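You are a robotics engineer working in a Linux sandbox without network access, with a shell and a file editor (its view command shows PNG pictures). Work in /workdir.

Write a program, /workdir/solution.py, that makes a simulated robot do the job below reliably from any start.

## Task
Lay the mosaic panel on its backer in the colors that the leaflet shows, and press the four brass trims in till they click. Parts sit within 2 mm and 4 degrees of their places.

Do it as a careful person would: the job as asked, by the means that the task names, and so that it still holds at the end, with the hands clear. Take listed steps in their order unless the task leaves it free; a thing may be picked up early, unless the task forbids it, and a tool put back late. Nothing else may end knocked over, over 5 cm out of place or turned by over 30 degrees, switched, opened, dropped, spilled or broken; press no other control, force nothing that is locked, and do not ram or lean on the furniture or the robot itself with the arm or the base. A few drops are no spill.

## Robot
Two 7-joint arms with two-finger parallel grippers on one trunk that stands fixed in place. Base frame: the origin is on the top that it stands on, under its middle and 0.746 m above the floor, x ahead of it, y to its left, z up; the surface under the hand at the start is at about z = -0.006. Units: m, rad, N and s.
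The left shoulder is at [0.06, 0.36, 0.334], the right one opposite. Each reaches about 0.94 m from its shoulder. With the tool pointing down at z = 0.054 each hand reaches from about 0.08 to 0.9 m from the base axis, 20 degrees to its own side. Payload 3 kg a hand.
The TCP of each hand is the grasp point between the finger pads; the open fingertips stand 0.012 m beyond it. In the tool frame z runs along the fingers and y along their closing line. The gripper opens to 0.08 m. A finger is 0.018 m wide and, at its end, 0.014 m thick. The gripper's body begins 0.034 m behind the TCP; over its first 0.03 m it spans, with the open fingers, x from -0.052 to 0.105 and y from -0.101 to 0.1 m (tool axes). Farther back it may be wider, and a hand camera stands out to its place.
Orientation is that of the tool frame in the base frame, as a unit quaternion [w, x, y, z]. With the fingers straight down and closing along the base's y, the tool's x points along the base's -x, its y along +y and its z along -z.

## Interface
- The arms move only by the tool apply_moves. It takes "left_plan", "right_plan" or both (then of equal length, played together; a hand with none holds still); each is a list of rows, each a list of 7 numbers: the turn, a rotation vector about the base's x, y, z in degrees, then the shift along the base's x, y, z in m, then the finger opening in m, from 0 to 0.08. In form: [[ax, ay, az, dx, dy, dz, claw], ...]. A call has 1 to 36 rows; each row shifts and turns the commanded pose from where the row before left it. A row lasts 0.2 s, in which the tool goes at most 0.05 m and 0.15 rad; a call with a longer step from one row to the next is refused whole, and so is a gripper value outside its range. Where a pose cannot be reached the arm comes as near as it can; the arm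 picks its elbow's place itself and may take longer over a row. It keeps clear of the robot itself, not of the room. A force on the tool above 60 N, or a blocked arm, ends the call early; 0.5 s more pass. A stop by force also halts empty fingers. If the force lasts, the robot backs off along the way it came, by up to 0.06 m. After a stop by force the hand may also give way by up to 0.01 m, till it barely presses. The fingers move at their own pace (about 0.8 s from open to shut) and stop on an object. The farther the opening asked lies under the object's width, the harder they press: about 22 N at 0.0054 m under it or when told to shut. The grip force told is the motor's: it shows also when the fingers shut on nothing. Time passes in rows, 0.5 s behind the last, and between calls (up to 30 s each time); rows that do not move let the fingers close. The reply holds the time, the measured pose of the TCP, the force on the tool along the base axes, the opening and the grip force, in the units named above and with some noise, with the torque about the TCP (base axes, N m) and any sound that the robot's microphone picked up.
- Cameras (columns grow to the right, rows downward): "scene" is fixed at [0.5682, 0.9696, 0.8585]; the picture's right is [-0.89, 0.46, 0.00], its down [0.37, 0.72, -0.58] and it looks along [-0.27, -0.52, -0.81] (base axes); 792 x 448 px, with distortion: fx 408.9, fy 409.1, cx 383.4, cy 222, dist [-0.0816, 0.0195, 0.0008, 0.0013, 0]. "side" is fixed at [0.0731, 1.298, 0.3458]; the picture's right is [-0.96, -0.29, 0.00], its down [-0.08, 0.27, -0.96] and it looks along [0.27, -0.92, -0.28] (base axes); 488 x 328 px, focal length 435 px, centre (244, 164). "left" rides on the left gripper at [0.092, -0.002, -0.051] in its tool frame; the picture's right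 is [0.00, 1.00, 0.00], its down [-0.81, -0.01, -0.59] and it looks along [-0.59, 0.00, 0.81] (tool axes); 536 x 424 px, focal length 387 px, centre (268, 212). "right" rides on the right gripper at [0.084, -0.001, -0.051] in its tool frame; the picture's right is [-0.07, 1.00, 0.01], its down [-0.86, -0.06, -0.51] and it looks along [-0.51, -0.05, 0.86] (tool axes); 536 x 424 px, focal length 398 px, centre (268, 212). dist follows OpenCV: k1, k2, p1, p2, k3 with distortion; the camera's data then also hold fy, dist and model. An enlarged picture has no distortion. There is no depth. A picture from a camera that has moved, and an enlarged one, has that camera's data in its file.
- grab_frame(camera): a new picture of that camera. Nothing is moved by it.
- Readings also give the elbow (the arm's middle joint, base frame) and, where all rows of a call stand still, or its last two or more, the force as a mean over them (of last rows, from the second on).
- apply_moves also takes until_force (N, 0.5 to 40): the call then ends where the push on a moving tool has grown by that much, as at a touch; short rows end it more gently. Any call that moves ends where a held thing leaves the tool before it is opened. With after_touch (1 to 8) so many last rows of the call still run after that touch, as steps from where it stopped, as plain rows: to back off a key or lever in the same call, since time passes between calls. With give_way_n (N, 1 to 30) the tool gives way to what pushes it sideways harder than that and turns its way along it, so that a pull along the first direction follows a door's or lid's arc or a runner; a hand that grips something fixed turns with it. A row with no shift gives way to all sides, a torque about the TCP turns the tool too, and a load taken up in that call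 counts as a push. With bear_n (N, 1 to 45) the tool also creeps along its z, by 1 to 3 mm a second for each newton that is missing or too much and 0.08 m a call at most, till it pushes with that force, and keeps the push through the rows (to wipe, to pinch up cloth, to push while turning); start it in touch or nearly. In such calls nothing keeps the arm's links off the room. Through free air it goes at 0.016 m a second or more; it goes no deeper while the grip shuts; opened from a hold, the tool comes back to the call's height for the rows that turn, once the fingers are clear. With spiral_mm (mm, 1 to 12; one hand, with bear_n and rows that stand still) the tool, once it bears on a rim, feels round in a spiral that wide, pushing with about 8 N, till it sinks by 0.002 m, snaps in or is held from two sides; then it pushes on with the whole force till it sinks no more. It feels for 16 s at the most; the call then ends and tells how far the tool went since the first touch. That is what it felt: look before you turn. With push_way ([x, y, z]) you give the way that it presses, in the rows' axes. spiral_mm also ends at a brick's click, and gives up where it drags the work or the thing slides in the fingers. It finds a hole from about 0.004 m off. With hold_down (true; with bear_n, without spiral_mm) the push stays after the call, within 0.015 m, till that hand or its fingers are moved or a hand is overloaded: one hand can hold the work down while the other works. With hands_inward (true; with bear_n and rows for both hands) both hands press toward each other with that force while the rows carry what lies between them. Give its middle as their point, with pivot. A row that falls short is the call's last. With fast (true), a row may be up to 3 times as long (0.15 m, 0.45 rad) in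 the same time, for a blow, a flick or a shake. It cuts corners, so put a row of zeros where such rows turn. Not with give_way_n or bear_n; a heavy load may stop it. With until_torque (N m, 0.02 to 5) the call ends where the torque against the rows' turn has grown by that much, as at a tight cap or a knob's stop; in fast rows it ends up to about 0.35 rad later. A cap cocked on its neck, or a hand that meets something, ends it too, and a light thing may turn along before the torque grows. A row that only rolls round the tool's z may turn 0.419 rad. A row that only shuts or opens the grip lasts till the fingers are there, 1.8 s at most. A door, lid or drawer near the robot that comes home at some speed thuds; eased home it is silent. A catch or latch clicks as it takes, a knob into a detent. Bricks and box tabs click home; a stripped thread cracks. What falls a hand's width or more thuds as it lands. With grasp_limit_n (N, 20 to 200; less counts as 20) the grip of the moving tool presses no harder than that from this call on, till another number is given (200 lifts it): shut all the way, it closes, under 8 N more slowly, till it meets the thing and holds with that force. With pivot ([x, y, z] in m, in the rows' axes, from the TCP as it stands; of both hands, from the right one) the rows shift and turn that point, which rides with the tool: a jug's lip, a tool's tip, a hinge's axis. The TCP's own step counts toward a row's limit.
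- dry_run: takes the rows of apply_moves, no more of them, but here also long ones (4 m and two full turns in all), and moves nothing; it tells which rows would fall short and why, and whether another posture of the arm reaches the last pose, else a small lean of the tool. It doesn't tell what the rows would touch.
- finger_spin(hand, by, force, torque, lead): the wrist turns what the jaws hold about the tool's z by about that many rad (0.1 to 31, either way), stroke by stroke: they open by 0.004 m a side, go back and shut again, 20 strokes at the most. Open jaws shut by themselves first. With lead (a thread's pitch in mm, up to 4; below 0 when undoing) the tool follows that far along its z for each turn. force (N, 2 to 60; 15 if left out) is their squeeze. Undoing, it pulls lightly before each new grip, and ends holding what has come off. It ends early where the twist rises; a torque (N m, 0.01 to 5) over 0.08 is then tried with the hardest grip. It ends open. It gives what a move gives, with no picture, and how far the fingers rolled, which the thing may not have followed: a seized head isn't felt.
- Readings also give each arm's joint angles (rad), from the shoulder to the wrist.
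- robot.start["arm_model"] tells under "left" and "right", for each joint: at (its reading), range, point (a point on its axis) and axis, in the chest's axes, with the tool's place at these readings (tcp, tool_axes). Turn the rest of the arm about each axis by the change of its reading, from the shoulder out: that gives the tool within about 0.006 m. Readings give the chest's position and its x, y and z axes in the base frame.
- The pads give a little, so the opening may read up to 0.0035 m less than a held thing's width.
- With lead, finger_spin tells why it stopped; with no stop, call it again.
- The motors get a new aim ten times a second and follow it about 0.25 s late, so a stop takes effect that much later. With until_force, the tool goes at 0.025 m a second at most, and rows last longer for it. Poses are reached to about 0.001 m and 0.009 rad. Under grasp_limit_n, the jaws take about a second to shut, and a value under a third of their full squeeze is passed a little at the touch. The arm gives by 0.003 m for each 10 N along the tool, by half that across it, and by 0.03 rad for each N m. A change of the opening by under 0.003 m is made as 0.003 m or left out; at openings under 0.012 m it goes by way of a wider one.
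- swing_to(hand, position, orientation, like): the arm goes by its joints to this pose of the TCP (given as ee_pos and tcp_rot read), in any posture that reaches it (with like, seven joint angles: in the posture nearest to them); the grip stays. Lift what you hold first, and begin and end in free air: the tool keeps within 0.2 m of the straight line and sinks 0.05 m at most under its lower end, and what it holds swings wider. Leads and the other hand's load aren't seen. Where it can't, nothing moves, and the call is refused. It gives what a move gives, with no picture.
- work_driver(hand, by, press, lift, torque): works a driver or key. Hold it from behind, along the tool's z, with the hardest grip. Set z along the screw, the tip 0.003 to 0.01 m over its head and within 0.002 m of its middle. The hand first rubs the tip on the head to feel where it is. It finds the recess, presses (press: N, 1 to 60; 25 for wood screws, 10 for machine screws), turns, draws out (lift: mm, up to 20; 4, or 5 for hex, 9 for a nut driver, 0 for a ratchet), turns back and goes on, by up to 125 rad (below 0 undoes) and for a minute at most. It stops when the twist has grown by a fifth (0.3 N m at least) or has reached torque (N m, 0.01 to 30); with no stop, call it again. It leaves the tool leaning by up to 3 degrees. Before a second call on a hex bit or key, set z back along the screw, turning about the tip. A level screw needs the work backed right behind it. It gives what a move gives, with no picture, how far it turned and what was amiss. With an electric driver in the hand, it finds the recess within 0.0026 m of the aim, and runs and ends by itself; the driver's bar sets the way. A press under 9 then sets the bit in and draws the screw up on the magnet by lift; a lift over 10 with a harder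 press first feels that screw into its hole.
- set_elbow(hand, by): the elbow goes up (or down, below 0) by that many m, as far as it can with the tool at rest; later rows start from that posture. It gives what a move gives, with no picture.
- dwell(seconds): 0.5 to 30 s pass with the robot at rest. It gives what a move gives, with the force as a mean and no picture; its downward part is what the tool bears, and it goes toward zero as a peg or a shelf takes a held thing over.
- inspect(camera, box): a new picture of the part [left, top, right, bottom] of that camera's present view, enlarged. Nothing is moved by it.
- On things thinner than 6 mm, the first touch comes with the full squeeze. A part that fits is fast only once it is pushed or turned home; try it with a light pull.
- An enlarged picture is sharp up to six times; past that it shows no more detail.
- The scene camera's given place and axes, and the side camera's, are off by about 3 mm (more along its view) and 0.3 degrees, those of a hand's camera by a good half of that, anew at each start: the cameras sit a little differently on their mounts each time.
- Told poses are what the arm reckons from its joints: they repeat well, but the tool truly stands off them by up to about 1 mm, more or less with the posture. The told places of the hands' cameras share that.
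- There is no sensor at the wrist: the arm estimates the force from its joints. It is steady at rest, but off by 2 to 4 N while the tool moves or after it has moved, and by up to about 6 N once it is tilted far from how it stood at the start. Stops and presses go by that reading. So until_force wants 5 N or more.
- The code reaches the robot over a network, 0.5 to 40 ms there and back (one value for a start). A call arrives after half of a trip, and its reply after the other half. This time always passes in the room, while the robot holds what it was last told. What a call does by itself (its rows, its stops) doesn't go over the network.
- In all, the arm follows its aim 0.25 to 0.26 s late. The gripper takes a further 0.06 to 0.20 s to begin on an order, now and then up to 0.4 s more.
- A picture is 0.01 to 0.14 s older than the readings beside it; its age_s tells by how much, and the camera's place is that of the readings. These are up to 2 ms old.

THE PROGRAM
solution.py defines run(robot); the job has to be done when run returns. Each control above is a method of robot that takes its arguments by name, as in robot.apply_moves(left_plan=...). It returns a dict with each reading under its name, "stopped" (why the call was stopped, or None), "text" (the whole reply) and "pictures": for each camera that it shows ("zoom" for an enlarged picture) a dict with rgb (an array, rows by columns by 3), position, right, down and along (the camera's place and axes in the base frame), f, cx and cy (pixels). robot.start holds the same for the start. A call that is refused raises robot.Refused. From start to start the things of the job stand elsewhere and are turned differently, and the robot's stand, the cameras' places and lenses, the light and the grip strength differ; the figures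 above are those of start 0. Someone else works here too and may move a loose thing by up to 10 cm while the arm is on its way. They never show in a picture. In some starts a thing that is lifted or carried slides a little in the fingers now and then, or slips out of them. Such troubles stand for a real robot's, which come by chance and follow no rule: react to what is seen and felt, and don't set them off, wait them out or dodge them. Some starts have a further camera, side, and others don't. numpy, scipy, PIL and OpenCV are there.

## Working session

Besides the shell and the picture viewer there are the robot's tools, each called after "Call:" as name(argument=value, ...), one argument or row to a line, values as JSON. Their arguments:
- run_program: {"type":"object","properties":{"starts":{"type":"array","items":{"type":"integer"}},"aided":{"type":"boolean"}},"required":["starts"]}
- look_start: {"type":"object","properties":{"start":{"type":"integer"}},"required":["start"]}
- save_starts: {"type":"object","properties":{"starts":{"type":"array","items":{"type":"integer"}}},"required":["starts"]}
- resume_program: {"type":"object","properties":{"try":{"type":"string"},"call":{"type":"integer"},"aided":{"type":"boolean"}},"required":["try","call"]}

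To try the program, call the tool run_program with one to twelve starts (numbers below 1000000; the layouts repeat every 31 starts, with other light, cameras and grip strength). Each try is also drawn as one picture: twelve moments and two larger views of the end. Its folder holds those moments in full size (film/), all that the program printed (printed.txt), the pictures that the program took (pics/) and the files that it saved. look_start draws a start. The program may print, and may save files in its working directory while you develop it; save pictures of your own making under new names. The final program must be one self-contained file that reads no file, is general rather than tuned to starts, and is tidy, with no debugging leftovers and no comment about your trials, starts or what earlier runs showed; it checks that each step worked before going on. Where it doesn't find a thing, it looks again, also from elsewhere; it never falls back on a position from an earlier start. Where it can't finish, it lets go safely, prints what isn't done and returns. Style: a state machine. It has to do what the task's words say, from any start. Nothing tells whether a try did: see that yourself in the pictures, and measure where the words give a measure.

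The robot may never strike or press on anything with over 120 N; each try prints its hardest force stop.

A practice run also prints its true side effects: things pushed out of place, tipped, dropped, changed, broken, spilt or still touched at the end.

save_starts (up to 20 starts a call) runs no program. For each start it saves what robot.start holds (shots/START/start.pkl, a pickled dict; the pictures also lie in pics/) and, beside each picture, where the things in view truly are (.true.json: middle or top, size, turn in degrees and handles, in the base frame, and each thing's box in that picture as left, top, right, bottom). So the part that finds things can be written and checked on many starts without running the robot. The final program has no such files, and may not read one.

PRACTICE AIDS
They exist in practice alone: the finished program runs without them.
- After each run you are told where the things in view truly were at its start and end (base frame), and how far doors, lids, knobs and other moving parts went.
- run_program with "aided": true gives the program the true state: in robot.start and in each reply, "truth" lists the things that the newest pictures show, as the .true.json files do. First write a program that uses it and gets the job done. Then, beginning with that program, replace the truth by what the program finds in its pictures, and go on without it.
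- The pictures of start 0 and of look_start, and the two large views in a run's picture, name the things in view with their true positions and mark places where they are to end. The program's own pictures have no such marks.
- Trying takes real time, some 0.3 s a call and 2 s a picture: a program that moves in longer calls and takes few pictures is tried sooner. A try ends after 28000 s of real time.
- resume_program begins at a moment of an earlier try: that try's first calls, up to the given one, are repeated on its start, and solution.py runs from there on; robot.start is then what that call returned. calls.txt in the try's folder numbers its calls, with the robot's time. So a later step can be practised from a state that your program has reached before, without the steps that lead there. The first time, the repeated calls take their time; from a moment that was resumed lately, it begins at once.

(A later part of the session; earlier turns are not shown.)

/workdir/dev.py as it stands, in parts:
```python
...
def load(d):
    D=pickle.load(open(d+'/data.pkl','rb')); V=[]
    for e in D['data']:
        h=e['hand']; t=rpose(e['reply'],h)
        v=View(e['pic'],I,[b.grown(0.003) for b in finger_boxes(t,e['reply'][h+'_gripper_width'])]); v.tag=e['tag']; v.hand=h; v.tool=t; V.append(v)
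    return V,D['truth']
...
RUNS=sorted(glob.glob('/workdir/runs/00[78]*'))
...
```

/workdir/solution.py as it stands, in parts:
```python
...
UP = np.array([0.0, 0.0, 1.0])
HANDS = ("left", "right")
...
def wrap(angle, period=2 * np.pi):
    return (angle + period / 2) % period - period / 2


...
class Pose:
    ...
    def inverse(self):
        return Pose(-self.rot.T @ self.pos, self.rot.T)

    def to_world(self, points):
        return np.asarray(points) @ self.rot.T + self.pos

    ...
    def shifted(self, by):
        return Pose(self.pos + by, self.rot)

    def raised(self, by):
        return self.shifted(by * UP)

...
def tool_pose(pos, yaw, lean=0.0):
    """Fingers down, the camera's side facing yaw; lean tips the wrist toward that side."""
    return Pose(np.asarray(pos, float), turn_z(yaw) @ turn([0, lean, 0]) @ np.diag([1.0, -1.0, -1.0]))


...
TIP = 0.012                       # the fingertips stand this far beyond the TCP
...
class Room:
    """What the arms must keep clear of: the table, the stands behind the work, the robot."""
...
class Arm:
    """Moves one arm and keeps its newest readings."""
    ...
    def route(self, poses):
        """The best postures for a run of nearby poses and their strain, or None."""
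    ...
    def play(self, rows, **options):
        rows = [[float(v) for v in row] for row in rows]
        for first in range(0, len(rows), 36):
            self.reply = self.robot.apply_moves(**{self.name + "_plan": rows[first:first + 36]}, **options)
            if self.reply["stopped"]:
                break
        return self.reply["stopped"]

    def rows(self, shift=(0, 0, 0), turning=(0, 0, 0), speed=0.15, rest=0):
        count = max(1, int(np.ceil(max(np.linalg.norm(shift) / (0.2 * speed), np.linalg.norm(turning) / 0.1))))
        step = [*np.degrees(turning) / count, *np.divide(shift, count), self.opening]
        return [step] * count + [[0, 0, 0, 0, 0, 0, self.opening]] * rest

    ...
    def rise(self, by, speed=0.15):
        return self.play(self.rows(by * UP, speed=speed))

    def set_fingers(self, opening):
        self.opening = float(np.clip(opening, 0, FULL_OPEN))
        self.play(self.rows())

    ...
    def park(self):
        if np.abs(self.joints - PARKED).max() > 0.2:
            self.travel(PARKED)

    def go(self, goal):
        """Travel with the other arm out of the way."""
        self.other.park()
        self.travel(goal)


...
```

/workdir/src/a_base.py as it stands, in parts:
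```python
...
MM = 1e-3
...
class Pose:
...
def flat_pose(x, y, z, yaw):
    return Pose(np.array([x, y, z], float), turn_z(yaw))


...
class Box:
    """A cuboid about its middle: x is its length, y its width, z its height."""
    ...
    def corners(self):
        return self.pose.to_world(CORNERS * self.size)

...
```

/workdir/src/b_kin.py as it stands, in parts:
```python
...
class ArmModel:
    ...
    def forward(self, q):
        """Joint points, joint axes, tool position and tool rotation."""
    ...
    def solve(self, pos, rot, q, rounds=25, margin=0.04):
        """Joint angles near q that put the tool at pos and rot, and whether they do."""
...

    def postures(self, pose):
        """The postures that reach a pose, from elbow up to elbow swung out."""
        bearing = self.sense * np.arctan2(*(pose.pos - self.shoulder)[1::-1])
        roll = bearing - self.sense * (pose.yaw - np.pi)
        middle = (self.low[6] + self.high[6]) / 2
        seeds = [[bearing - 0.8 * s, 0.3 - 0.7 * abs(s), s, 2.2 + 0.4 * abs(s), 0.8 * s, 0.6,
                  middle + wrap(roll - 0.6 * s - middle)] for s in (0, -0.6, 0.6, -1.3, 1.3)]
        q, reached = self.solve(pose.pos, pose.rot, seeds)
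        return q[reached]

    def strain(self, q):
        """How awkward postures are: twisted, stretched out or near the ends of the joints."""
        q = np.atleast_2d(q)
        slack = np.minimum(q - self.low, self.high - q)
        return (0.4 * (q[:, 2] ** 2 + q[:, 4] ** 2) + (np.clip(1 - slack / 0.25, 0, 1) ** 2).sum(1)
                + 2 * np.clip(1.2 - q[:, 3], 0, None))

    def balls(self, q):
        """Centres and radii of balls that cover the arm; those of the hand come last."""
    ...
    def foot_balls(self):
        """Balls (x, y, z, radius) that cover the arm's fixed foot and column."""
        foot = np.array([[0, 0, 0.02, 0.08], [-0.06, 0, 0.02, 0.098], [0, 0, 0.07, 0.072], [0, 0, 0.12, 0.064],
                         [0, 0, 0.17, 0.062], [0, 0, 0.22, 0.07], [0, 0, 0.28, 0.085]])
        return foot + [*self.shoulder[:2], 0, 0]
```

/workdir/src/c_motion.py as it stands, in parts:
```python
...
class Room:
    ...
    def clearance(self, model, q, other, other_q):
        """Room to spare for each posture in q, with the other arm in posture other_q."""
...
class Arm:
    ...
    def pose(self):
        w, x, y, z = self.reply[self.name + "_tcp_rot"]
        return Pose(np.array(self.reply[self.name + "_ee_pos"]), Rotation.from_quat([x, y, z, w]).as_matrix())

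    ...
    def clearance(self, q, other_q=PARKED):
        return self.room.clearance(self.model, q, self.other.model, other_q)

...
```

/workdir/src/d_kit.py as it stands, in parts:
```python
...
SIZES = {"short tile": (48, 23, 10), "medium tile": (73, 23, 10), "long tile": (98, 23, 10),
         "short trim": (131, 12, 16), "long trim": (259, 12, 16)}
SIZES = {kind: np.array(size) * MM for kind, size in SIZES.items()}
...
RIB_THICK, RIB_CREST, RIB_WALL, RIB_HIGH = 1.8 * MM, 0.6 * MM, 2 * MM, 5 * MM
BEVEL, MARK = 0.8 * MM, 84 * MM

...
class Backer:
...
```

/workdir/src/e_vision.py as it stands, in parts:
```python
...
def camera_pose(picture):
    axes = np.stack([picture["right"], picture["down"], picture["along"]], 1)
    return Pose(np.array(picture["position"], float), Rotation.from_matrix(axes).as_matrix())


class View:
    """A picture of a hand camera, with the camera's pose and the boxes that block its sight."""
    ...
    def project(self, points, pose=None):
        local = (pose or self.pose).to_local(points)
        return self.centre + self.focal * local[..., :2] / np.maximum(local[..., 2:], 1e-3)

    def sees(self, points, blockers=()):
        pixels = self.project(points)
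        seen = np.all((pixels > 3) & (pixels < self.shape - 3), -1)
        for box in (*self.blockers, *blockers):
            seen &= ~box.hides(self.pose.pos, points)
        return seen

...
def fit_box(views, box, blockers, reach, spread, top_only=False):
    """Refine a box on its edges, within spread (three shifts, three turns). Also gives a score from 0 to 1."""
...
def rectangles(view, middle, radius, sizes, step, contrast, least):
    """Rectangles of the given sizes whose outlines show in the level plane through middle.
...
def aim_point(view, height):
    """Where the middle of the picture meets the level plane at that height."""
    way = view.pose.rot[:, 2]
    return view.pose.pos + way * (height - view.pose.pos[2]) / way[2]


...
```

```bash
cd /workdir && sed -i 's/^BEVEL, MARK = 0.8 \* MM, 84 \* MM/BEVEL, MARK, MODE = 0.0 * MM, 84 * MM, 1/' src/d_kit.py && python t1.py | grep -E "left|right" && cat >> dev.py <<'E'
def loadcal(d):
    V,T=load(d); C=pickle.load(open('/workdir/cal.pkl','rb'))
    for v in V:
        if (d,v.hand) in C: v.pose=v.told*Pose(*C[d,v.hand][:2])
    c=C[d,'left']
    return V,T,Backer(Pose(*c[2:4]),c[4])
E
cat > t9.py <<'E'
from dev import *
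ims=[]
for d in RUNS:
    V,T,b=loadcal(d); S=[v for v in V if v.tag=='survey']; table=b.pose.pos[2]
    sizes={k:s*b.scale for k,s in SIZES.items()}
    t=time.time(); cand=[]
    for v in S:
        v.blockers.append(b.box)
        cand+=rectangles(v,aim_point(v,table+0.012),0.33,sizes,2*MM,0.12,0.3)
    cand=[c for c in sorted(cand,key=lambda c:-c[0]) if c[2].pos[0]<b.pose.pos[0]+0.14 and abs(c[2].pos[1]-b.pose.pos[1])<0.5]
    print(d[-7:],len(cand),time.time()-t); t=time.time()
    done=[]; res=[]
    for sc,k,p in cand:
        box=Box(flat_pose(*p.pos[:2],table+sizes[k][2]/2,p.yaw),sizes[k])
        if any(k==k2 and np.linalg.norm(p2.pos[:2]-p.pos[:2])<0.008 for k2,p2 in done): continue
        done.append((k,p))
        vs=[v for v in S if v.sees(box.corners()).all()]
        b2,s2=fit_box(vs,box,[],4*MM,(0.005,0.005,1e-5,1e-4,1e-4,0.1))
        ok=[t['name'] for t in T if np.linalg.norm(np.array(t['centre'][:2])-b2.pose.pos[:2])<0.004 and t['name'][0]==k[0]]
        res.append((s2,sc,k,len(vs),ok,b2))
    print('  ',time.time()-t)
    for r in sorted(res,key=lambda r:-r[0])[:24]: print('   %.2f %.2f %s %d %s'%r[:5],r[5].pose.pos[:2].round(3))
    if len(ims)>0: break
    ims.append(0)
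E
python t9.py
```

```text
   left 5 [2.1664 1.6402 0.2345] [-2.2998  2.2115 -1.3932] [ 0.3697 -0.0783 -0.0016] -88.99 1.072 0.2s
   right 5 [-0.4724  1.6361 -2.4383] [ 2.2416 -1.0473  0.6182] [ 0.3696 -0.0789 -0.0011] -88.97 1.0692 0.2s
   left 5 [1.4145 2.5041 1.5344] [ 3.1163 -3.1722 -0.5326] [ 0.4068  0.3649 -0.0043] -104.26 0.9286 0.2s
   left 5 [3.5016 3.5424 3.6917] [1.8784 0.7191 2.2374] [ 0.348  -0.125   0.0004] -93.83 0.9821 0.2s
   right 5 [-0.2611 -0.3647 -3.1283] [ 0.3548  1.7446 -0.8683] [ 0.3475 -0.1245 -0.0008] -93.76 0.9787 0.2s
   left 4 [ 1.0344  1.2115 -1.4337] [ 2.8793  0.5218 -0.0289] [ 0.3616  0.4153 -0.0095] -89.85 1.0013 0.2s
   left 5 [0.1144 0.4132 1.3817] [1.0207 1.1446 2.7263] [ 0.3718 -0.0982 -0.0075] -92.32 0.9641 0.2s
   right 5 [-2.7884  1.853  -2.2704] [ 1.8196  1.1227 -0.242 ] [ 0.3719 -0.098  -0.005 ] -92.33 0.9664 0.2s
   left 5 [1.9979 0.7053 0.3065] [ 0.0385 -0.9247 -1.2176] [ 0.3549 -0.0578 -0.0028] -87.68 0.9863 0.2s
   right 5 [ 0.3013 -2.559  -0.4449] [ 0.3227 -0.3083  0.9096] [ 0.3548 -0.0581 -0.0023] -87.73 0.9831 0.2s
_start7 395 3.8925657272338867
   3.6477911472320557
   0.97 0.98 medium tile 1 ['medium white tile'] [0.228 0.275]
   0.96 0.98 long tile 1 ['long white tile'] [0.435 0.279]
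   0.89 0.70 long tile 2 ['long green tile'] [0.235 0.156]
   0.89 0.98 long tile 2 ['long white tile'] [0.38  0.155]
   0.89 0.77 short tile 2 ['short green tile'] [0.08  0.177]
   0.83 0.98 short tile 3 ['short white tile'] [ 0.385 -0.306]
   0.83 0.90 medium tile 1 ['medium brown tile'] [0.308 0.286]
   0.83 0.91 long tile 2 ['long brown tile'] [0.189 0.102]
   0.80 0.87 short tile 2 ['short brown tile'] [ 0.135 -0.243]
   0.77 0.91 short tile 3 ['short brown tile'] [ 0.266 -0.3  ]
   0.75 0.96 medium tile 1 ['medium green tile'] [0.386 0.278]
   0.70 0.95 short trim 3 [] [ 0.268 -0.362]
   0.62 0.96 short trim 3 [] [ 0.332 -0.422]
   0.61 0.91 medium tile 3 ['medium brown tile'] [ 0.441 -0.301]
   0.59 0.60 long tile 1 [] [ 0.497 -0.148]
   0.57 0.38 long tile 1 [] [0.232 0.262]
   0.53 0.55 medium tile 3 [] [ 0.27  -0.313]
   0.52 0.74 short tile 4 ['short black tile'] [ 0.319 -0.272]
   0.52 0.94 long trim 3 [] [ 0.176 -0.115]
   0.51 0.93 long tile 2 ['long black tile'] [0.451 0.136]
   0.51 0.46 medium tile 3 [] [ 0.262 -0.287]
   0.46 0.37 short trim 3 [] [ 0.223 -0.05 ]
   0.46 0.32 short trim 1 [] [ 0.485 -0.114]
   0.46 0.37 short trim 4 [] [ 0.182 -0.18 ]
_start0 384 4.076786041259766
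   2.990947723388672
   0.96 0.98 long tile 2 ['long white tile'] [0.499 0.593]
   0.95 0.96 medium tile 2 ['medium green tile'] [0.307 0.113]
   0.95 0.92 short trim 2 [] [0.187 0.045]
   0.95 0.99 short tile 3 ['short white tile'] [0.328 0.187]
   0.95 0.91 long tile 1 ['long brown tile'] [0.519 0.711]
   0.93 0.92 medium tile 3 ['medium brown tile'] [0.218 0.587]
   0.91 0.95 short trim 2 [] [0.438 0.58 ]
   0.90 0.93 short tile 3 ['short brown tile'] [0.292 0.199]
   0.89 0.98 long tile 2 ['long white tile'] [0.405 0.744]
   0.88 0.95 short tile 3 ['short brown tile'] [0.194 0.235]
   0.87 0.92 medium tile 2 ['medium brown tile'] [0.354 0.727]
   0.87 0.93 long tile 2 ['long green tile'] [0.433 0.134]
   0.85 0.65 long tile 2 ['long black tile'] [0.338 0.613]
   0.82 0.99 medium tile 2 ['medium white tile'] [0.283 0.774]
   0.78 0.86 medium tile 3 ['medium black tile'] [0.385 0.561]
   0.71 0.96 short tile 2 ['short green tile'] [0.457 0.668]
   0.69 0.87 short tile 2 ['short black tile'] [0.392 0.148]
   0.64 0.69 short tile 2 [] [0.524 0.243]
   0.60 0.92 long trim 1 [] [0.221 0.415]
   0.59 0.39 short tile 1 [] [0.545 0.252]
   0.54 0.63 short tile 2 [] [0.511 0.027]
   0.53 0.59 long tile 1 [] [0.537 0.064]
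   0.53 0.49 short tile 1 [] [0.528 0.092]
   0.52 0.46 long tile 2 [] [0.319 0.166]
```

```bash
cd /workdir && cat > t10.py <<'E'
from dev import *
d=RUNS[0]; V,T,b=loadcal(d); S=[v for v in V if v.tag=='survey']; table=-0.003
sizes={k:s*1.0626 for k,s in SIZES.items() if 'trim' in k}
for v in S:
    for sc,k,p in rectangles(v,aim_point(v,table+0.016),0.33,sizes,2*MM,0.12,0.85):
        box=Box(flat_pose(*p.pos[:2],table+sizes[k][2]/2,p.yaw),sizes[k])
        b2,s2=fit_box([v],box,[],4*MM,(0.005,0.005,1e-5,1e-4,1e-4,0.1)); print(v.hand,k,round(sc,2),round(s2,2),b2.pose.pos,np.degrees(b2.pose.yaw))
E
python t10.py
```

```text
left long trim 0.94 0.96 [ 0.1751 -0.1141  0.0055] 94.65209491464454
left long trim 0.9 0.96 [ 0.2262 -0.1177  0.0055] 93.30007066659073
left long trim 0.93 0.96 [ 0.1759 -0.1139  0.0055] 94.65899602202288
left short trim 0.93 0.96 [ 0.2682 -0.3612  0.0055] -0.6617247416754504
left long trim 0.89 0.96 [ 0.227  -0.1169  0.0055] 93.31868373327339
left short trim 0.88 0.95 [ 0.3321 -0.4206  0.0055] 162.91394233308708
right short trim 0.96 0.96 [ 0.3321 -0.4225  0.0055] 162.85618691598674
right short trim 0.96 0.95 [ 0.2681 -0.3623  0.0055] -0.7261141675709961
right long trim 0.93 0.95 [ 0.1759 -0.1146  0.0055] 94.61715483318046
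right long trim 0.89 0.95 [ 0.2267 -0.1178  0.0055] 93.43722313295116
right short trim 0.95 0.94 [ 0.333  -0.4218  0.0055] 163.0877503303192
right short trim 0.95 0.95 [ 0.2685 -0.3622  0.0055] -0.7911764935801396
```

```bash
cd /workdir && cat > ex6.py <<'E'
import pickle
def run(robot):
    room=Room(); A=[Arm(robot,h,room) for h in HANDS]; A[0].other,A[1].other=A[1],A[0]
    room.table=-0.003; room.foot_x[:]=0.485; s=1.0626
    B=Backer(flat_pose(0.3696,-0.0789,-0.003,np.radians(-88.97)),s); a=A[1]
    p=robot.start['pictures']['right']; cam=a.pose.inverse()*camera_pose(p)
    data=[]; log=open('log.txt','w')
    def snap(tag,zoom=None,half=60):
        a.play(a.rows(rest=1))
        r=robot.grab_frame(camera=a.name); pic=r['pictures'][a.name]
        rep={k:v for k,v in a.reply.items() if k!='pictures'}
        data.append(dict(tag=tag,hand=a.name,pic=pic,reply=rep))
        for z in ([] if zoom is None else zoom):
            c=View(pic,a.mount,[]).project(np.array(z)); c=np.clip(c,half,[536-half,424-half]).astype(int).tolist()
            r=robot.inspect(camera=a.name,box=[c[0]-half,c[1]-half,c[0]+half,c[1]+half])
            data.append(dict(tag=tag+'_zoom',hand=a.name,pic=r['pictures']['zoom'],reply=rep))
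    def goto(t): a.go(a.route([t])[0][0])
    def look(point,dist,yaw,lean):
        t=tool_pose([0,0,0],np.radians(yaw),np.radians(lean)); c=t*cam
        goto(t.shifted(np.array(point)-c.to_world([0,-0.12*dist,dist])))
    def touch(tag,depth=0.03):
        st=a.play(a.rows(-depth*UP,speed=0.01),until_force=6); z0=a.pose.pos[2]
        a.play(a.rows(rest=3))
        print(tag,bool(st),'tip z %.1f %.1f'%((z0-TIP+0.003)*1000,(a.pose.pos[2]-TIP+0.003)*1000),a.force)
    def probe(tag,p,yaw):
        goto(tool_pose([p[0],p[1],0.037],yaw)); touch(tag,0.035); a.rise(0.05)
    for x in A: x.rise(0.36-x.pose.pos[2])
    for x in A: x.park()
    W=lambda x,y,z=0.01: B.pose.to_world(np.array([x,y,z])*s)
    by=B.pose.yaw
    look(W(.125,-.075),0.11,180,5); snap('corner',[W(.1235,-.08),W(.1235,-.04)])
    look(W(.125,-.075),0.11,-90,5); snap('corner2',[W(.13,-.0755),W(.115,-.0405)])
    look(W(.125,-.075),0.13,-90,-20); snap('corner3',[W(.125,-.0755)])
    tr=np.array([0.2683,-0.3622,0.005])
    look(tr+[0.07,0,0],0.11,0,5); snap('trim',[tr+[0.07,0,0]])
    a.set_fingers(0)
    probe('table',W(.16,0.0),by+np.pi/2)
    probe('pocket',W(.0645,-.054),by+np.pi/2*0)
    probe('rib',W(.0645,-.0405),by)
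    probe('outer rib',W(.0645,-.0835),by)
    probe('border',W(.0645,-.1),by)
    probe('trim',tr,0)
    a.set_fingers(0.024)
    goto(tool_pose([*tr[:2],0.037],np.radians(179.25))); touch('beside trim',0.035); zt=a.pose.pos[2]
    a.rise(0.011); a.set_fingers(0); a.play(a.rows(rest=3)); print('gripped',a.width,a.force,(a.pose.pos[2]-zt)*1000)
    snap('grip'); a.rise(0.04); a.play(a.rows(rest=3)); print('lifted',a.width,a.force)
    g=tool_pose([*W(.1235,0)[:2],0.045],by-np.pi/2); goto(g.raised(0.02)); goto(g); snap('hover',[W(.1235,-.06,.02)],90)
    touch('set trim'); snap('set',[W(.1235,-.06,.02)],90)
    a.set_fingers(0.024); a.rise(0.02); snap('released'); a.set_fingers(0); touch('trim top')
    for i in range(7):
        a.play(a.rows(-0.002*UP,speed=0.01,rest=3)); print('press %.1f'%((a.pose.pos[2]-TIP+0.003)*1000),a.force,[k for k in a.reply if 'sound' in k or 'hear' in k],a.reply['stopped']); print(a.reply['text'],file=log)
    a.rise(0.05); a.set_fingers(0.08)
    look(W(.125,-.075),0.11,180,5); snap('after',[W(.1235,-.07)])
    print(list(a.reply),file=log)
    pickle.dump(dict(data=data,truth=None),open('data.pkl','wb')); log.close()
E
cat src/*.py ex6.py > solution.py
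```

```text
(no output)
```

Call:
run_program(
  starts=[7],
)

```text
start 7: the program crashed; ended at 28 s after 21 calls; force stops 0; side effects: none; picture: runs/010_start7/film.png
truly, at the start (base frame, m): ribbed backer middle [0.37, -0.079, 0.006], turned -89.0 degrees; long white tile middle [0.381, 0.155, 0.002], turned -81.0 degrees; short black tile middle [0.319, -0.271, 0.002], turned -83.0 degrees; medium brown tile middle [0.441, -0.3, 0.002], turned -92.0 degrees; medium green tile middle [0.387, 0.279, 0.002], turned 80.0 degrees; long brown tile middle [0.189, 0.102, 0.002], turned -89.0 degrees; short white tile middle [0.385, -0.306, 0.002], turned -51.0 degrees; short brown tile middle [0.266, -0.3, 0.002], turned -73.0 degrees; medium white tile middle [0.229, 0.275, 0.002], turned -71.0 degrees; long black tile middle [0.453, 0.137, 0.002], turned -85.0 degrees; long green tile middle [0.235, 0.155, 0.002], turned -83.0 degrees; medium black tile middle [0.307, 0.128, 0.002], turned 78.0 degrees; short brown tile middle [0.135, -0.244, 0.002], turned -82.0 degrees; medium brown tile middle [0.309, 0.286, 0.002], turned -92.0 degrees; short green tile middle [0.081, 0.177, 0.002], turned -88.0 degrees; long white tile middle [0.436, 0.279, 0.002], turned -94.0 degrees
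truly, at the end (base frame, m): ribbed backer middle [0.37, -0.079, 0.006], turned -89.0 degrees; long white tile middle [0.381, 0.155, 0.002], turned -81.0 degrees; short black tile middle [0.319, -0.271, 0.002], turned -83.0 degrees; medium brown tile middle [0.441, -0.3, 0.002], turned -92.0 degrees; medium green tile middle [0.387, 0.279, 0.002], turned 80.0 degrees; long brown tile middle [0.189, 0.102, 0.002], turned -89.0 degrees; short white tile middle [0.385, -0.306, 0.002], turned -51.0 degrees; short brown tile middle [0.266, -0.3, 0.002], turned -73.0 degrees; medium white tile middle [0.229, 0.275, 0.002], turned -71.0 degrees; long black tile middle [0.453, 0.137, 0.002], turned -85.0 degrees; long green tile middle [0.235, 0.155, 0.002], turned -83.0 degrees; medium black tile middle [0.307, 0.128, 0.002], turned 78.0 degrees; short brown tile middle [0.135, -0.244, 0.002], turned -82.0 degrees; medium brown tile middle [0.309, 0.286, 0.002], turned -92.0 degrees; long white tile middle [0.436, 0.279, 0.002], turned -94.0 degrees; short brass trim middle [0.268, -0.362, 0.006], turned -91.0 degrees
Traceback (most recent call last):
  File "solution.py", line 872, in run
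    look(tr+[0.07,0,0],0.11,0,5); snap('trim',[tr+[0.07,0,0]])
    ~~~~^^^^^^^^^^^^^^^^^^^^^^^^
  File "solution.py", line 857, in look
    goto(t.shifted(np.array(point)-c.to_world([0,-0.12*dist,dist])))
    ~~~~^^^^^^^^^^^^^^^^^^^^^^^^^^^^^^^^^^^^^^^^^^^^^^^^^^^^^^^^^^^^
  File "solution.py", line 854, in goto
    def goto(t): a.go(a.route([t])[0][0])
                      ~~~~~~~~~~~~^^^
TypeError: 'NoneType' object is not subscriptable
```

```bash
cd /workdir && sed -i "s/look(tr+\[0.07,0,0\],0.11,0,5); snap('trim',\[tr+\[0.07,0,0\]\])/look(tr+[0.07,0,0],0.11,80,5); snap('trim',[tr+[0.06,0,0]])/; s/probe('trim',tr,0)/probe('trim',tr+[0.02,0,0],np.pi)/; s/probe('table',W(.16,0.0),by+np.pi\/2)/probe('table',W(.16,0.03),by)/" ex6.py && cat src/*.py ex6.py > solution.py
```

```text
(no output)
```

Call:
run_program(
  starts=[7],
  aided=true,
)

```text
start 7: the program crashed; ended at 29 s after 21 calls; force stops 0; side effects: none; picture: runs/011_start7/film.png
truly, at the start (base frame, m): ribbed backer middle [0.37, -0.079, 0.006], turned -89.0 degrees; long white tile middle [0.381, 0.155, 0.002], turned -81.0 degrees; short black tile middle [0.319, -0.271, 0.002], turned -83.0 degrees; medium brown tile middle [0.441, -0.3, 0.002], turned -92.0 degrees; medium green tile middle [0.387, 0.279, 0.002], turned 80.0 degrees; long brown tile middle [0.189, 0.102, 0.002], turned -89.0 degrees; short white tile middle [0.385, -0.306, 0.002], turned -51.0 degrees; short brown tile middle [0.266, -0.3, 0.002], turned -73.0 degrees; medium white tile middle [0.229, 0.275, 0.002], turned -71.0 degrees; long black tile middle [0.453, 0.137, 0.002], turned -85.0 degrees; long green tile middle [0.235, 0.155, 0.002], turned -83.0 degrees; medium black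 tile middle [0.307, 0.128, 0.002], turned 78.0 degrees; short brown tile middle [0.135, -0.244, 0.002], turned -82.0 degrees; medium brown tile middle [0.309, 0.286, 0.002], turned -92.0 degrees; short green tile middle [0.081, 0.177, 0.002], turned -88.0 degrees; long white tile middle [0.436, 0.279, 0.002], turned -94.0 degrees
truly, at the end (base frame, m): ribbed backer middle [0.37, -0.079, 0.006], turned -89.0 degrees; long white tile middle [0.381, 0.155, 0.002], turned -81.0 degrees; short black tile middle [0.319, -0.271, 0.002], turned -83.0 degrees; medium brown tile middle [0.441, -0.3, 0.002], turned -92.0 degrees; medium green tile middle [0.387, 0.279, 0.002], turned 80.0 degrees; long brown tile middle [0.189, 0.102, 0.002], turned -89.0 degrees; short white tile middle [0.385, -0.306, 0.002], turned -51.0 degrees; short brown tile middle [0.266, -0.3, 0.002], turned -73.0 degrees; medium white tile middle [0.229, 0.275, 0.002], turned -71.0 degrees; long black tile middle [0.453, 0.137, 0.002], turned -85.0 degrees; long green tile middle [0.235, 0.155, 0.002], turned -83.0 degrees; medium black tile middle [0.307, 0.128, 0.002], turned 78.0 degrees; short brown tile middle [0.135, -0.244, 0.002], turned -82.0 degrees; medium brown tile middle [0.309, 0.286, 0.002], turned -92.0 degrees; long white tile middle [0.436, 0.279, 0.002], turned -94.0 degrees; short brass trim middle [0.268, -0.362, 0.006], turned -91.0 degrees
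Traceback (most recent call last):
  File "solution.py", line 872, in run
    look(tr+[0.07,0,0],0.11,80,5); snap('trim',[tr+[0.06,0,0]])
    ~~~~^^^^^^^^^^^^^^^^^^^^^^^^^
  File "solution.py", line 857, in look
    goto(t.shifted(np.array(point)-c.to_world([0,-0.12*dist,dist])))
    ~~~~^^^^^^^^^^^^^^^^^^^^^^^^^^^^^^^^^^^^^^^^^^^^^^^^^^^^^^^^^^^^
  File "solution.py", line 854, in goto
    def goto(t): a.go(a.route([t])[0][0])
                      ~~~~~~~~~~~~^^^
TypeError: 'NoneType' object is not subscriptable
```

```bash
cd /workdir && cat >> dev.py <<'E'
class Stub:
    def __init__(s,i): s.start=pickle.load(open(f'/workdir/shots/{i}/start.pkl','rb'))
def arms(i,foot=0.5):
    room=Room(); room.foot_x[:]=foot; r=Stub(i); A=[Arm(r,h,room) for h in HANDS]; A[0].other,A[1].other=A[1],A[0]; return A
E
cat > t11.py <<'E'
from dev import *
A=arms(7,0.6); a=A[1]; print(a.model.low,a.model.high)
t=time.time(); n=0
for x,y in [(0.2,-0.36),(0.23,-0.36),(0.26,-0.36),(0.29,-0.36),(0.34,-0.36),(0.4,-0.36),(0.35,-0.1),(0.35,0.1),(0.2,-0.1),(0.3,-0.65),(0.3,0.4),(0.36,0.45)]:
    print((x,y),''.join('%d'%min(9,r[1]*3) if (r:=a.route([tool_pose([x,y,0.017],np.radians(w))])) else '.' for w in range(0,360,10))); n+=36
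print((time.time()-t)/n)
p=a.robot.start['pictures']['right']; cam=a.pose.inverse()*camera_pose(p); print(cam.pos)
t=tool_pose([0,0,0],np.radians(80),np.radians(5)); c=t*cam; print(np.array([.338,-.362,.005])-c.to_world([0,-0.12*.11,.11]))
E
python t11.py
```

```text
[-2.8623 -1.7279 -2.8623  0.1047 -2.8623 -0.576  -3.6477] [2.8623 1.7279 2.8623 3.0369 2.8623 3.1241 2.0769]
(0.2, -0.36) ....................................
(0.23, -0.36) ...877..............................
(0.26, -0.36) ....................................
(0.29, -0.36) 999999999999999999999999999999999999
(0.34, -0.36) 222222222222222222222222222222222222
(0.4, -0.36) 000100100000000000000000000000000000
(0.35, -0.1) 000000010110000000000000000000000000
(0.35, 0.1) 000000000222100000000000000000000000
(0.2, -0.1) 111111111111111111111111111111111111
(0.3, -0.65) 010000000000000000000000000000000010
(0.3, 0.4) 33333333335...4333333333333333333333
(0.36, 0.45) ....................................
0.0053198304441240095
[ 0.0805 -0.0035 -0.0482]
[ 0.3306 -0.381   0.0538]
```

```bash
cd /workdir && cat > t11.py <<'E'
from dev import *
A=arms(7,0.485); a=A[1]; a.room.table=-0.003
t=tool_pose([ 0.3306,-0.381,0.0538],np.radians(80),np.radians(5))
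q=a.model.postures(t); print(q); print(a.clearance(q) if len(q) else 0)
for z in (0.017,0.05,0.1):
  for lean in (0,5):
    print(z,lean,''.join('%d'%min(9,r[1]*3) if (r:=a.route([tool_pose([.33,-.381,z],np.radians(w),np.radians(lean))])) else '.' for w in range(0,360,10)))
for w in (0,40,60,80,100,180): print(w,a.route([tool_pose([.34,-.36,0.017],np.radians(w))]))
E
python t11.py
```

```text
[[-1.875  -0.2218  2.1841  2.9905  1.024   0.1219  1.0396]
 [ 1.5237 -0.3268 -1.9204  2.9347 -1.4053  0.3968 -3.5684]
 [-1.603  -0.4027  1.9948  2.9441  1.3262  0.3021  0.8376]]
[-0.0142 -0.0129 -0.013 ]
0.017 0 222222222222222222222222222222222222
0.017 5 222223299933333333333333332222222222
0.05 0 ...33333333333333333333333333333334.
0.05 5 333333....96544449944433333333233333
0.1 0 ....................................
0.1 5 ....................................
0 ([array([ 0.108 ,  0.2881, -0.2398,  2.9863, -0.4974, -0.1419, -2.7707])], 0.7584461476874169)
40 ([array([ 0.1138,  0.2899, -0.2546,  2.9828, -0.5349, -0.1417, -3.4399])], 0.7832068923150305)
60 ([array([-0.1078,  0.2881,  0.2397,  2.9863,  0.4972, -0.1419,  1.7239])], 0.7583094391073366)
80 ([array([-0.108 ,  0.2881,  0.2401,  2.9863,  0.4979, -0.142 ,  1.3743])], 0.7587193660399129)
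100 ([array([-0.1082,  0.2882,  0.2406,  2.9863,  0.4986, -0.142 ,  1.0247])], 0.7591371707765093)
180 ([array([-0.109 ,  0.2882,  0.2414,  2.9863,  0.5   , -0.1422, -0.373 ])], 0.7599871393950279)
```

```bash
cd /workdir && cat > t11.py <<'E'
from dev import *
import json
A=arms(7,0.6); a=A[0]; a.room.table=-0.003; m=a.model
rng=np.random.default_rng(0)
seeds=rng.uniform(m.low,m.high,(400,7)); seeds[:,3]=2.8
def parts(q):
    c,r=m.balls(q); fb=m.foot_balls()
    g1=np.linalg.norm(c[0,11:,None]-fb[:,:3],axis=2)-r[11:,None]-fb[:,3]
    g2=np.linalg.norm(c[0,17:,None]-c[0,None,:6],axis=2)-r[17:,None]-r[:6]
    return 'foot %.3f %s upper %.3f %s'%(g1.min(),np.add(np.unravel_index(g1.argmin(),g1.shape),(11,0)),g2.min(),np.add(np.unravel_index(g2.argmin(),g2.shape),(17,0)))
for r in (0.18,0.2,0.22,0.24,0.26,0.28,0.3):
  for z in (0.03,0.06,0.1):
    t=tool_pose([0.06+r,0.36,z],np.pi/2); q,ok=m.solve(t.pos,t.rot,seeds,60); q=q[ok]
    if not len(q): print(r,z,'none'); continue
    c=a.clearance(q); i=c.argmax(); j=np.where(c>0,m.strain(q),99).argmin(); print(r,z,len(q),'%.3f'%c[i],q[i].round(2),parts(q[i]),'| easiest',q[j].round(2) if c[j]>0 else None, bool(a.route([t])))
for i in range(21):
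    for f in glob.glob(f'shots/{i}/pics/*.true.json'):
        J=json.load(open(f)); J=J if isinstance(J,list) else J.get('things',J)
        b=[t for t in J if 'backer' in t['name']]
        if b: print(i,b[0]['centre'][:2],b[0]['yaw'],end=' | '); break
E
python t11.py
```

```text
0.18 0.03 247 -0.003 [-2.3  -0.23  2.76  2.98  2.16  0.1  -3.26] foot 0.009 [19  2] upper 0.032 [66  0] | easiest None False
0.18 0.06 174 -0.001 [-0.19  0.15  0.33  2.86  2.81 -0.15  2.04] foot 0.011 [21  5] upper 0.067 [66  1] | easiest None False
0.18 0.1 124 -0.018 [ 1.45 -0.1  -1.32  2.88  2.82 -0.3   2.01] foot 0.001 [42  6] upper -0.006 [66  2] | easiest None False
0.2 0.03 246 0.016 [ 0.04  0.29  0.09  2.77  2.81 -0.08  2.04] foot 0.028 [19  2] upper 0.093 [66  1] | easiest [-0.62  0.24  0.2   2.94 -2.07  0.05  0.08] False
0.2 0.06 180 0.018 [ 0.46  0.18 -0.72  2.87 -2.41 -0.18  0.59] foot 0.030 [42  5] upper 0.057 [17  2] | easiest [ 0.64  0.19 -0.97  2.92 -2.16 -0.19  0.28] False
0.2 0.1 126 0.006 [-1.89 -0.1   1.77  2.82 -2.82 -0.32  1.15] foot 0.019 [42  6] upper 0.018 [66  0] | easiest [-1.72 -0.36  1.43  2.93 -2.19 -0.44  0.36] False
0.22 0.03 244 0.036 [-0.01  0.32  0.13  2.71  2.79 -0.12  2.04] foot 0.048 [40  2] upper 0.112 [66  1] | easiest [-0.5   0.24  0.11  2.91 -1.92  0.03 -0.04] False
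0.22 0.06 172 0.038 [-0.22  0.22  0.34  2.74  2.79 -0.21  2.03] foot 0.050 [21  5] upper 0.100 [21  0] | easiest [-0.79  0.28  1.09  2.89  2.01 -0.27 -3.3 ] False
0.22 0.1 114 0.026 [-0.93  0.12  1.04  2.75  2.82 -0.34  1.98] foot 0.038 [21  6] upper 0.038 [21  0] | easiest [ 1.28  0.29 -1.52  2.83 -2.34 -0.41  0.58] False
0.24 0.03 278 0.045 [ 0.09  0.33 -0.31  2.71 -2.42 -0.15  0.65] foot 0.067 [19  2] upper 0.131 [66  1] | easiest [-0.35  0.24 -0.02  2.9  -1.74 -0.   -0.2 ] True
0.24 0.06 91 0.058 [-0.21  0.25  0.31  2.67  2.82 -0.24  1.97] foot 0.070 [42  5] upper 0.114 [21  0] | easiest [-0.85  0.37  1.12  2.84  1.95 -0.36 -3.3 ] False
0.24 0.1 103 0.045 [-2.42 -0.15  2.32  2.69 -2.82 -0.36  1.18] foot 0.057 [21  6] upper 0.061 [42  0] | easiest [ 1.13  0.29 -1.35  2.75 -2.4  -0.42  0.67] False
0.26 0.03 274 0.045 [-0.09  0.37  0.2   2.59  2.76 -0.2   2.04] foot 0.086 [19  0] upper 0.151 [66  4] | easiest [-0.03  0.25 -0.29  2.92 -1.39 -0.07 -0.49] True
0.26 0.06 280 0.075 [-0.24  0.29  0.35  2.61  2.78 -0.28  2.01] foot 0.088 [42  6] upper 0.127 [21  0] | easiest [-0.82  0.41  1.06  2.76  2.01 -0.4  -3.4 ] False
0.26 0.1 87 0.065 [-0.69  0.2   0.8   2.63  2.76 -0.39  2.03] foot 0.077 [42  6] upper 0.078 [21  0] | easiest [ 1.02  0.31 -1.22  2.69 -2.41 -0.45  0.71] False
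0.28 0.03 271 0.045 [ 0.1   0.4  -0.18  2.52 -2.82 -0.23  1.19] foot 0.105 [40  0] upper 0.166 [66  4] | easiest [-0.14  0.24 -0.13  2.92 -1.1  -0.04 -0.74] True
0.28 0.06 277 0.075 [-2.54 -0.38  2.34  2.63 -2.29 -0.36  0.59] foot 0.107 [21  6] upper 0.122 [42  0] | easiest [ 0.74  0.43 -0.96  2.66 -2.12 -0.41  0.42] False
0.28 0.1 249 0.084 [-0.54  0.23  0.64  2.56  2.8  -0.42  1.97] foot 0.096 [42  6] upper 0.103 [21  0] | easiest [ 0.9   0.33 -1.08  2.61 -2.46 -0.47  0.79] False
0.3 0.03 268 0.045 [-0.58  0.51  0.8   2.62  1.95 -0.39 -3.4 ] foot 0.125 [19  0] upper 0.117 [18  0] | easiest [-0.12  0.23 -0.07  2.93 -0.71 -0.03 -1.05] True
0.3 0.06 275 0.075 [-2.28 -0.56  2.06  2.63 -1.97 -0.54  0.31] foot 0.125 [21  6] upper 0.102 [17  0] | easiest [-0.45  0.07  0.35  3.   -0.32  0.08 -1.35] True
0.3 0.1 251 0.104 [-0.53  0.28  0.64  2.5   2.76 -0.45  2.  ] foot 0.116 [21  6] upper 0.120 [21  0] | easiest [-0.86 -0.22  1.06  3.    0.66  0.32 -2.01] True
0 [0.407, 0.365] -104.0 | 1 [0.355, -0.121] -93.0 | 2 [0.361, 0.415] -90.0 | 3 [0.405, 0.46] -95.0 | 4 [0.372, -0.099] -92.0 | 5 [0.375, 0.04] -96.0 | 6 [0.369, -0.094] -98.0 | 7 [0.37, -0.079] -89.0 | 8 [0.404, 0.4] -95.0 | 9 [0.355, -0.058] -88.0 | 10 [0.348, -0.124] -94.0 | 11 [0.377, -0.051] -80.0 | 12 [0.395, 0.396] -92.0 | 13 [0.35, 0.116] -90.0 | 14 [0.4, 0.397] -94.0 | 15 [0.376, -0.034] -91.0 | 16 [0.379, -0.037] -84.0 | 17 [0.373, -0.022] -97.0 | 18 [0.385, -0.044] -96.0 | 19 [0.393, -0.099] -96.0 | 20 [0.381, -0.061] -85.0 | 
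```

```bash
cd /workdir && python - <<'E'
s=open('src/b_kin.py').read()
a=s.index('    def postures'); b=s.index('    def strain')
s=s[:a]+'''    def postures(self, pose):
        """The postures that reach a pose: elbow up, elbow swung out, and forearm rolled over for close work."""
        bearing = self.sense * np.arctan2(*(pose.pos - self.shoulder)[1::-1])
        middle = (self.low[6] + self.high[6]) / 2
        seeds = np.array([[bearing - 0.8 * s, 0.3 - 0.7 * abs(s), s, 2.2 + 0.4 * abs(s), 0.8 * s, 0.6, middle]
                          for s in (0, -0.6, 0.6, -1.3, 1.3)]
                         + [[bearing - 0.1 * s, 0.3, 0.2 * s, 2.7, s, -0.2, middle] for s in (-2.4, -1.6, 1.6, 2.4)])
        _, axes, _, rot = self.forward(seeds)
        seeds[:, 6] += wrap(pose.yaw - np.arctan2(rot[:, 1, 0], rot[:, 0, 0])) * np.sign(axes[:, 6, 2])
        q, reached = self.solve(pose.pos, pose.rot, seeds)
        return q[reached]

'''+s[b:]
open('src/b_kin.py','w').write(s)
E
cat > t11.py <<'E'
from dev import *
A=arms(7,0.6); a=A[1]
t=time.time(); n=0
for x,y in [(0.24,-0.36),(0.26,-0.36),(0.28,-0.36),(0.30,-0.36),(0.34,-0.36),(0.37,-0.36),(0.4,-0.36),(0.35,-0.1),(0.35,0.1),(0.2,-0.1),(0.3,-0.65),(0.3,0.4)]:
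    print((x,y),*[''.join('%d'%min(9,r[1]*2) if (r:=a.route([tool_pose([x,y,z],np.radians(w)),tool_pose([x,y,0.017],np.radians(w))])) else '.' for w in range(0,360,10)) for z in (0.06,0.1)]); n+=72
print((time.time()-t)/n)
E
python t11.py; cat src/*.py ex6.py > solution.py
```

```text
(0.24, -0.36) 555555.......55.......55.......55555 ....................................
(0.26, -0.36) 55555555555555555...5555555555555555 99999999999999999...8999988899999999
(0.28, -0.36) 555555555555455555555555555555555455 777777777777777777777777777777777777
(0.3, -0.36) 444444444444444444444444444444444444 666666666666666666666666666666666666
(0.34, -0.36) 444444444444444444444444444444444444 666666666666666666666666666666666666
(0.37, -0.36) 111211211111111111111111111111111111 111133111111111111111111111111111111
(0.4, -0.36) 000111100000000000000000000000000000 000166100000000000000000000000000000
(0.35, -0.1) 000000001100000000000000000000000000 000000002210000000000000000000000000
(0.35, 0.1) 000000000111000000000000000000000000 000000000111000000000000000000000000
(0.2, -0.1) 111111114112111111111111111111111111 322223333232233333333333333333333333
(0.3, -0.65) 100000000000000000000000000000000011 210000000000000000000000000000000012
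(0.3, 0.4) .................................... ....................................
0.008513738159780149
```

Call:
run_program(
  starts=[7],
  aided=true,
)

```text
start 7: the program crashed; ended at 34 s after 27 calls; force stops 0; side effects: none; picture: runs/012_start7/film.png
truly, at the start (base frame, m): ribbed backer middle [0.37, -0.079, 0.006], turned -89.0 degrees; long white tile middle [0.381, 0.155, 0.002], turned -81.0 degrees; short black tile middle [0.319, -0.271, 0.002], turned -83.0 degrees; medium brown tile middle [0.441, -0.3, 0.002], turned -92.0 degrees; medium green tile middle [0.387, 0.279, 0.002], turned 80.0 degrees; long brown tile middle [0.189, 0.102, 0.002], turned -89.0 degrees; short white tile middle [0.385, -0.306, 0.002], turned -51.0 degrees; short brown tile middle [0.266, -0.3, 0.002], turned -73.0 degrees; medium white tile middle [0.229, 0.275, 0.002], turned -71.0 degrees; long black tile middle [0.453, 0.137, 0.002], turned -85.0 degrees; long green tile middle [0.235, 0.155, 0.002], turned -83.0 degrees; medium black tile middle [0.307, 0.128, 0.002], turned 78.0 degrees; short brown tile middle [0.135, -0.244, 0.002], turned -82.0 degrees; medium brown tile middle [0.309, 0.286, 0.002], turned -92.0 degrees; short green tile middle [0.081, 0.177, 0.002], turned -88.0 degrees; long white tile middle [0.436, 0.279, 0.002], turned -94.0 degrees
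truly, at the end (base frame, m): ribbed backer middle [0.37, -0.079, 0.006], turned -89.0 degrees; long white tile middle [0.381, 0.155, 0.002], turned -81.0 degrees; short black tile middle [0.319, -0.271, 0.002], turned -83.0 degrees; medium brown tile middle [0.441, -0.3, 0.002], turned -92.0 degrees; medium green tile middle [0.387, 0.279, 0.002], turned 80.0 degrees; long brown tile middle [0.189, 0.102, 0.002], turned -89.0 degrees; short white tile middle [0.385, -0.306, 0.002], turned -51.0 degrees; short brown tile middle [0.266, -0.3, 0.002], turned -73.0 degrees; medium white tile middle [0.229, 0.275, 0.002], turned -71.0 degrees; long black tile middle [0.453, 0.137, 0.002], turned -85.0 degrees; long green tile middle [0.235, 0.155, 0.002], turned -83.0 degrees; medium black tile middle [0.307, 0.128, 0.002], turned 78.0 degrees; short brown tile middle [0.135, -0.244, 0.002], turned -82.0 degrees; medium brown tile middle [0.309, 0.286, 0.002], turned -92.0 degrees; long white tile middle [0.436, 0.279, 0.002], turned -94.0 degrees; short brass trim middle [0.268, -0.362, 0.006], turned -91.0 degrees
Traceback (most recent call last):
  File "solution.py", line 876, in run
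    probe('table',W(.16,0.03),by)
    ~~~~~^^^^^^^^^^^^^^^^^^^^^^^^
  File "solution.py", line 865, in probe
    goto(tool_pose([p[0],p[1],0.037],yaw)); touch(tag,0.035); a.rise(0.05)
    ~~~~^^^^^^^^^^^^^^^^^^^^^^^^^^^^^^^^^^
  File "solution.py", line 856, in goto
    def goto(t): a.go(a.route([t])[0][0])
                 ~~~~^^^^^^^^^^^^^^^^^^^^
  File "solution.py", line 422, in go
    self.travel(goal)
    ~~~~~~~~~~~^^^^^^
  File "solution.py", line 413, in travel
    self.swing(q)
    ~~~~~~~~~~^^^
  File "solution.py", line 403, in swing
    raise Setback(f"swing refused: {why}") from None
<run_path>.Setback: swing refused: it found no way there; nothing moved
```

```bash
cd /workdir && tail -8 runs/012_start7/calls.txt | cut -c1-400; cat > ex7.py <<'E'
import pickle
def run(robot):
    room=Room(); A=[Arm(robot,h,room) for h in HANDS]; A[0].other,A[1].other=A[1],A[0]
    room.table=-0.003; room.foot_x[:]=0.485; a=A[1]
    for x in A: x.rise(0.36-x.pose.pos[2])
    for x in A: x.park()
    log=[]; vert=[]; orig=robot.swing_to
    class R:
        Refused=robot.Refused
        def apply_moves(s,**k): return robot.apply_moves(**k)
        def swing_to(s,**k):
            q0=a.joints; t0=a.reply['time_s']
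            try: r=orig(**k)
            except robot.Refused as e:
                log.append((q0,np.array(k['like']),None,str(e),0)); raise
            log.append((q0,np.array(k['like']),np.array(r['right_joint angles']),r['stopped'],r['time_s']-t0)); return r
    a.robot=R(); rng=np.random.default_rng(1); n=0; bad={}
    while n<70:
        r=rng.uniform(0.19,0.36); b=rng.uniform(-0.2,1.3)
        t=tool_pose([0.06+r*np.cos(b),-0.36+r*np.sin(b),rng.choice([0.06,0.09])],rng.uniform(0,7))
        low=Pose(np.r_[t.pos[:2],0.035],t.rot)
        ro=a.route([t,low])
        if not ro: continue
        n+=1
        try: a.go(ro[0][0])
        except Setback as e: bad[str(e)]=bad.get(str(e),0)+1; continue
        q0=a.joints; p0=a.pose; t0=a.reply['time_s']; a.rise(0.035-p0.pos[2]); q1=a.joints; p1=a.pose; x1=a.reply['text']; a.rise(p0.pos[2]-0.035)
        vert.append((t.pos,t.rot,q0,q1,a.joints,p0.pos,p1.pos,a.pose.pos,p0.rot,p1.rot,a.pose.rot,x1,a.reply['text'],a.reply['time_s']-t0))
    print(bad)
    pickle.dump((log,vert),open('log.pkl','wb'))
E
cat src/*.py ex7.py > solution.py
```

```text
19 26.9 s apply_moves
20 26.9 s grab_frame
21 26.9 s inspect
22 31.2 s swing_to
23 32.1 s apply_moves
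24 32.1 s grab_frame
25 32.1 s inspect
26 33.6 s apply_moves
```

Call:
run_program(
  starts=[7],
  aided=true,
)

```text
start 7: the program ran to its end; ended at 499 s after 250 calls; force stops 0; side effects: none; picture: runs/013_start7/film.png
truly, at the start (base frame, m): ribbed backer middle [0.37, -0.079, 0.006], turned -89.0 degrees; long white tile middle [0.381, 0.155, 0.002], turned -81.0 degrees; short black tile middle [0.319, -0.271, 0.002], turned -83.0 degrees; medium brown tile middle [0.441, -0.3, 0.002], turned -92.0 degrees; medium green tile middle [0.387, 0.279, 0.002], turned 80.0 degrees; long brown tile middle [0.189, 0.102, 0.002], turned -89.0 degrees; short white tile middle [0.385, -0.306, 0.002], turned -51.0 degrees; short brown tile middle [0.266, -0.3, 0.002], turned -73.0 degrees; medium white tile middle [0.229, 0.275, 0.002], turned -71.0 degrees; long black tile middle [0.453, 0.137, 0.002], turned -85.0 degrees; long green tile middle [0.235, 0.155, 0.002], turned -83.0 degrees; medium black tile middle [0.307, 0.128, 0.002], turned 78.0 degrees; short brown tile middle [0.135, -0.244, 0.002], turned -82.0 degrees; medium brown tile middle [0.309, 0.286, 0.002], turned -92.0 degrees; short green tile middle [0.081, 0.177, 0.002], turned -88.0 degrees; long white tile middle [0.436, 0.279, 0.002], turned -94.0 degrees
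truly, at the end (base frame, m): ribbed backer middle [0.37, -0.079, 0.006], turned -89.0 degrees; long white tile middle [0.381, 0.155, 0.002], turned -81.0 degrees; short black tile middle [0.319, -0.271, 0.002], turned -83.0 degrees; medium brown tile middle [0.433, -0.357, 0.002], turned -92.0 degrees; medium green tile middle [0.387, 0.279, 0.002], turned 80.0 degrees; long brown tile middle [0.189, 0.102, 0.002], turned -89.0 degrees; short white tile middle [0.385, -0.306, 0.002], turned -51.0 degrees; short brown tile middle [0.266, -0.3, 0.002], turned -73.0 degrees; medium white tile middle [0.229, 0.275, 0.002], turned -71.0 degrees; long black tile middle [0.453, 0.137, 0.002], turned -85.0 degrees; long green tile middle [0.235, 0.155, 0.002], turned -83.0 degrees; medium black tile middle [0.307, 0.128, 0.002], turned 78.0 degrees; short brown tile middle [0.135, -0.244, 0.002], turned -82.0 degrees; medium brown tile middle [0.309, 0.286, 0.002], turned -92.0 degrees; short green tile middle [0.081, 0.177, 0.002], turned -88.0 degrees; long white tile middle [0.436, 0.279, 0.002], turned -94.0 degrees
{'swing refused: it found no way there; nothing moved': 2, 'no free way for the arm': 1}
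```

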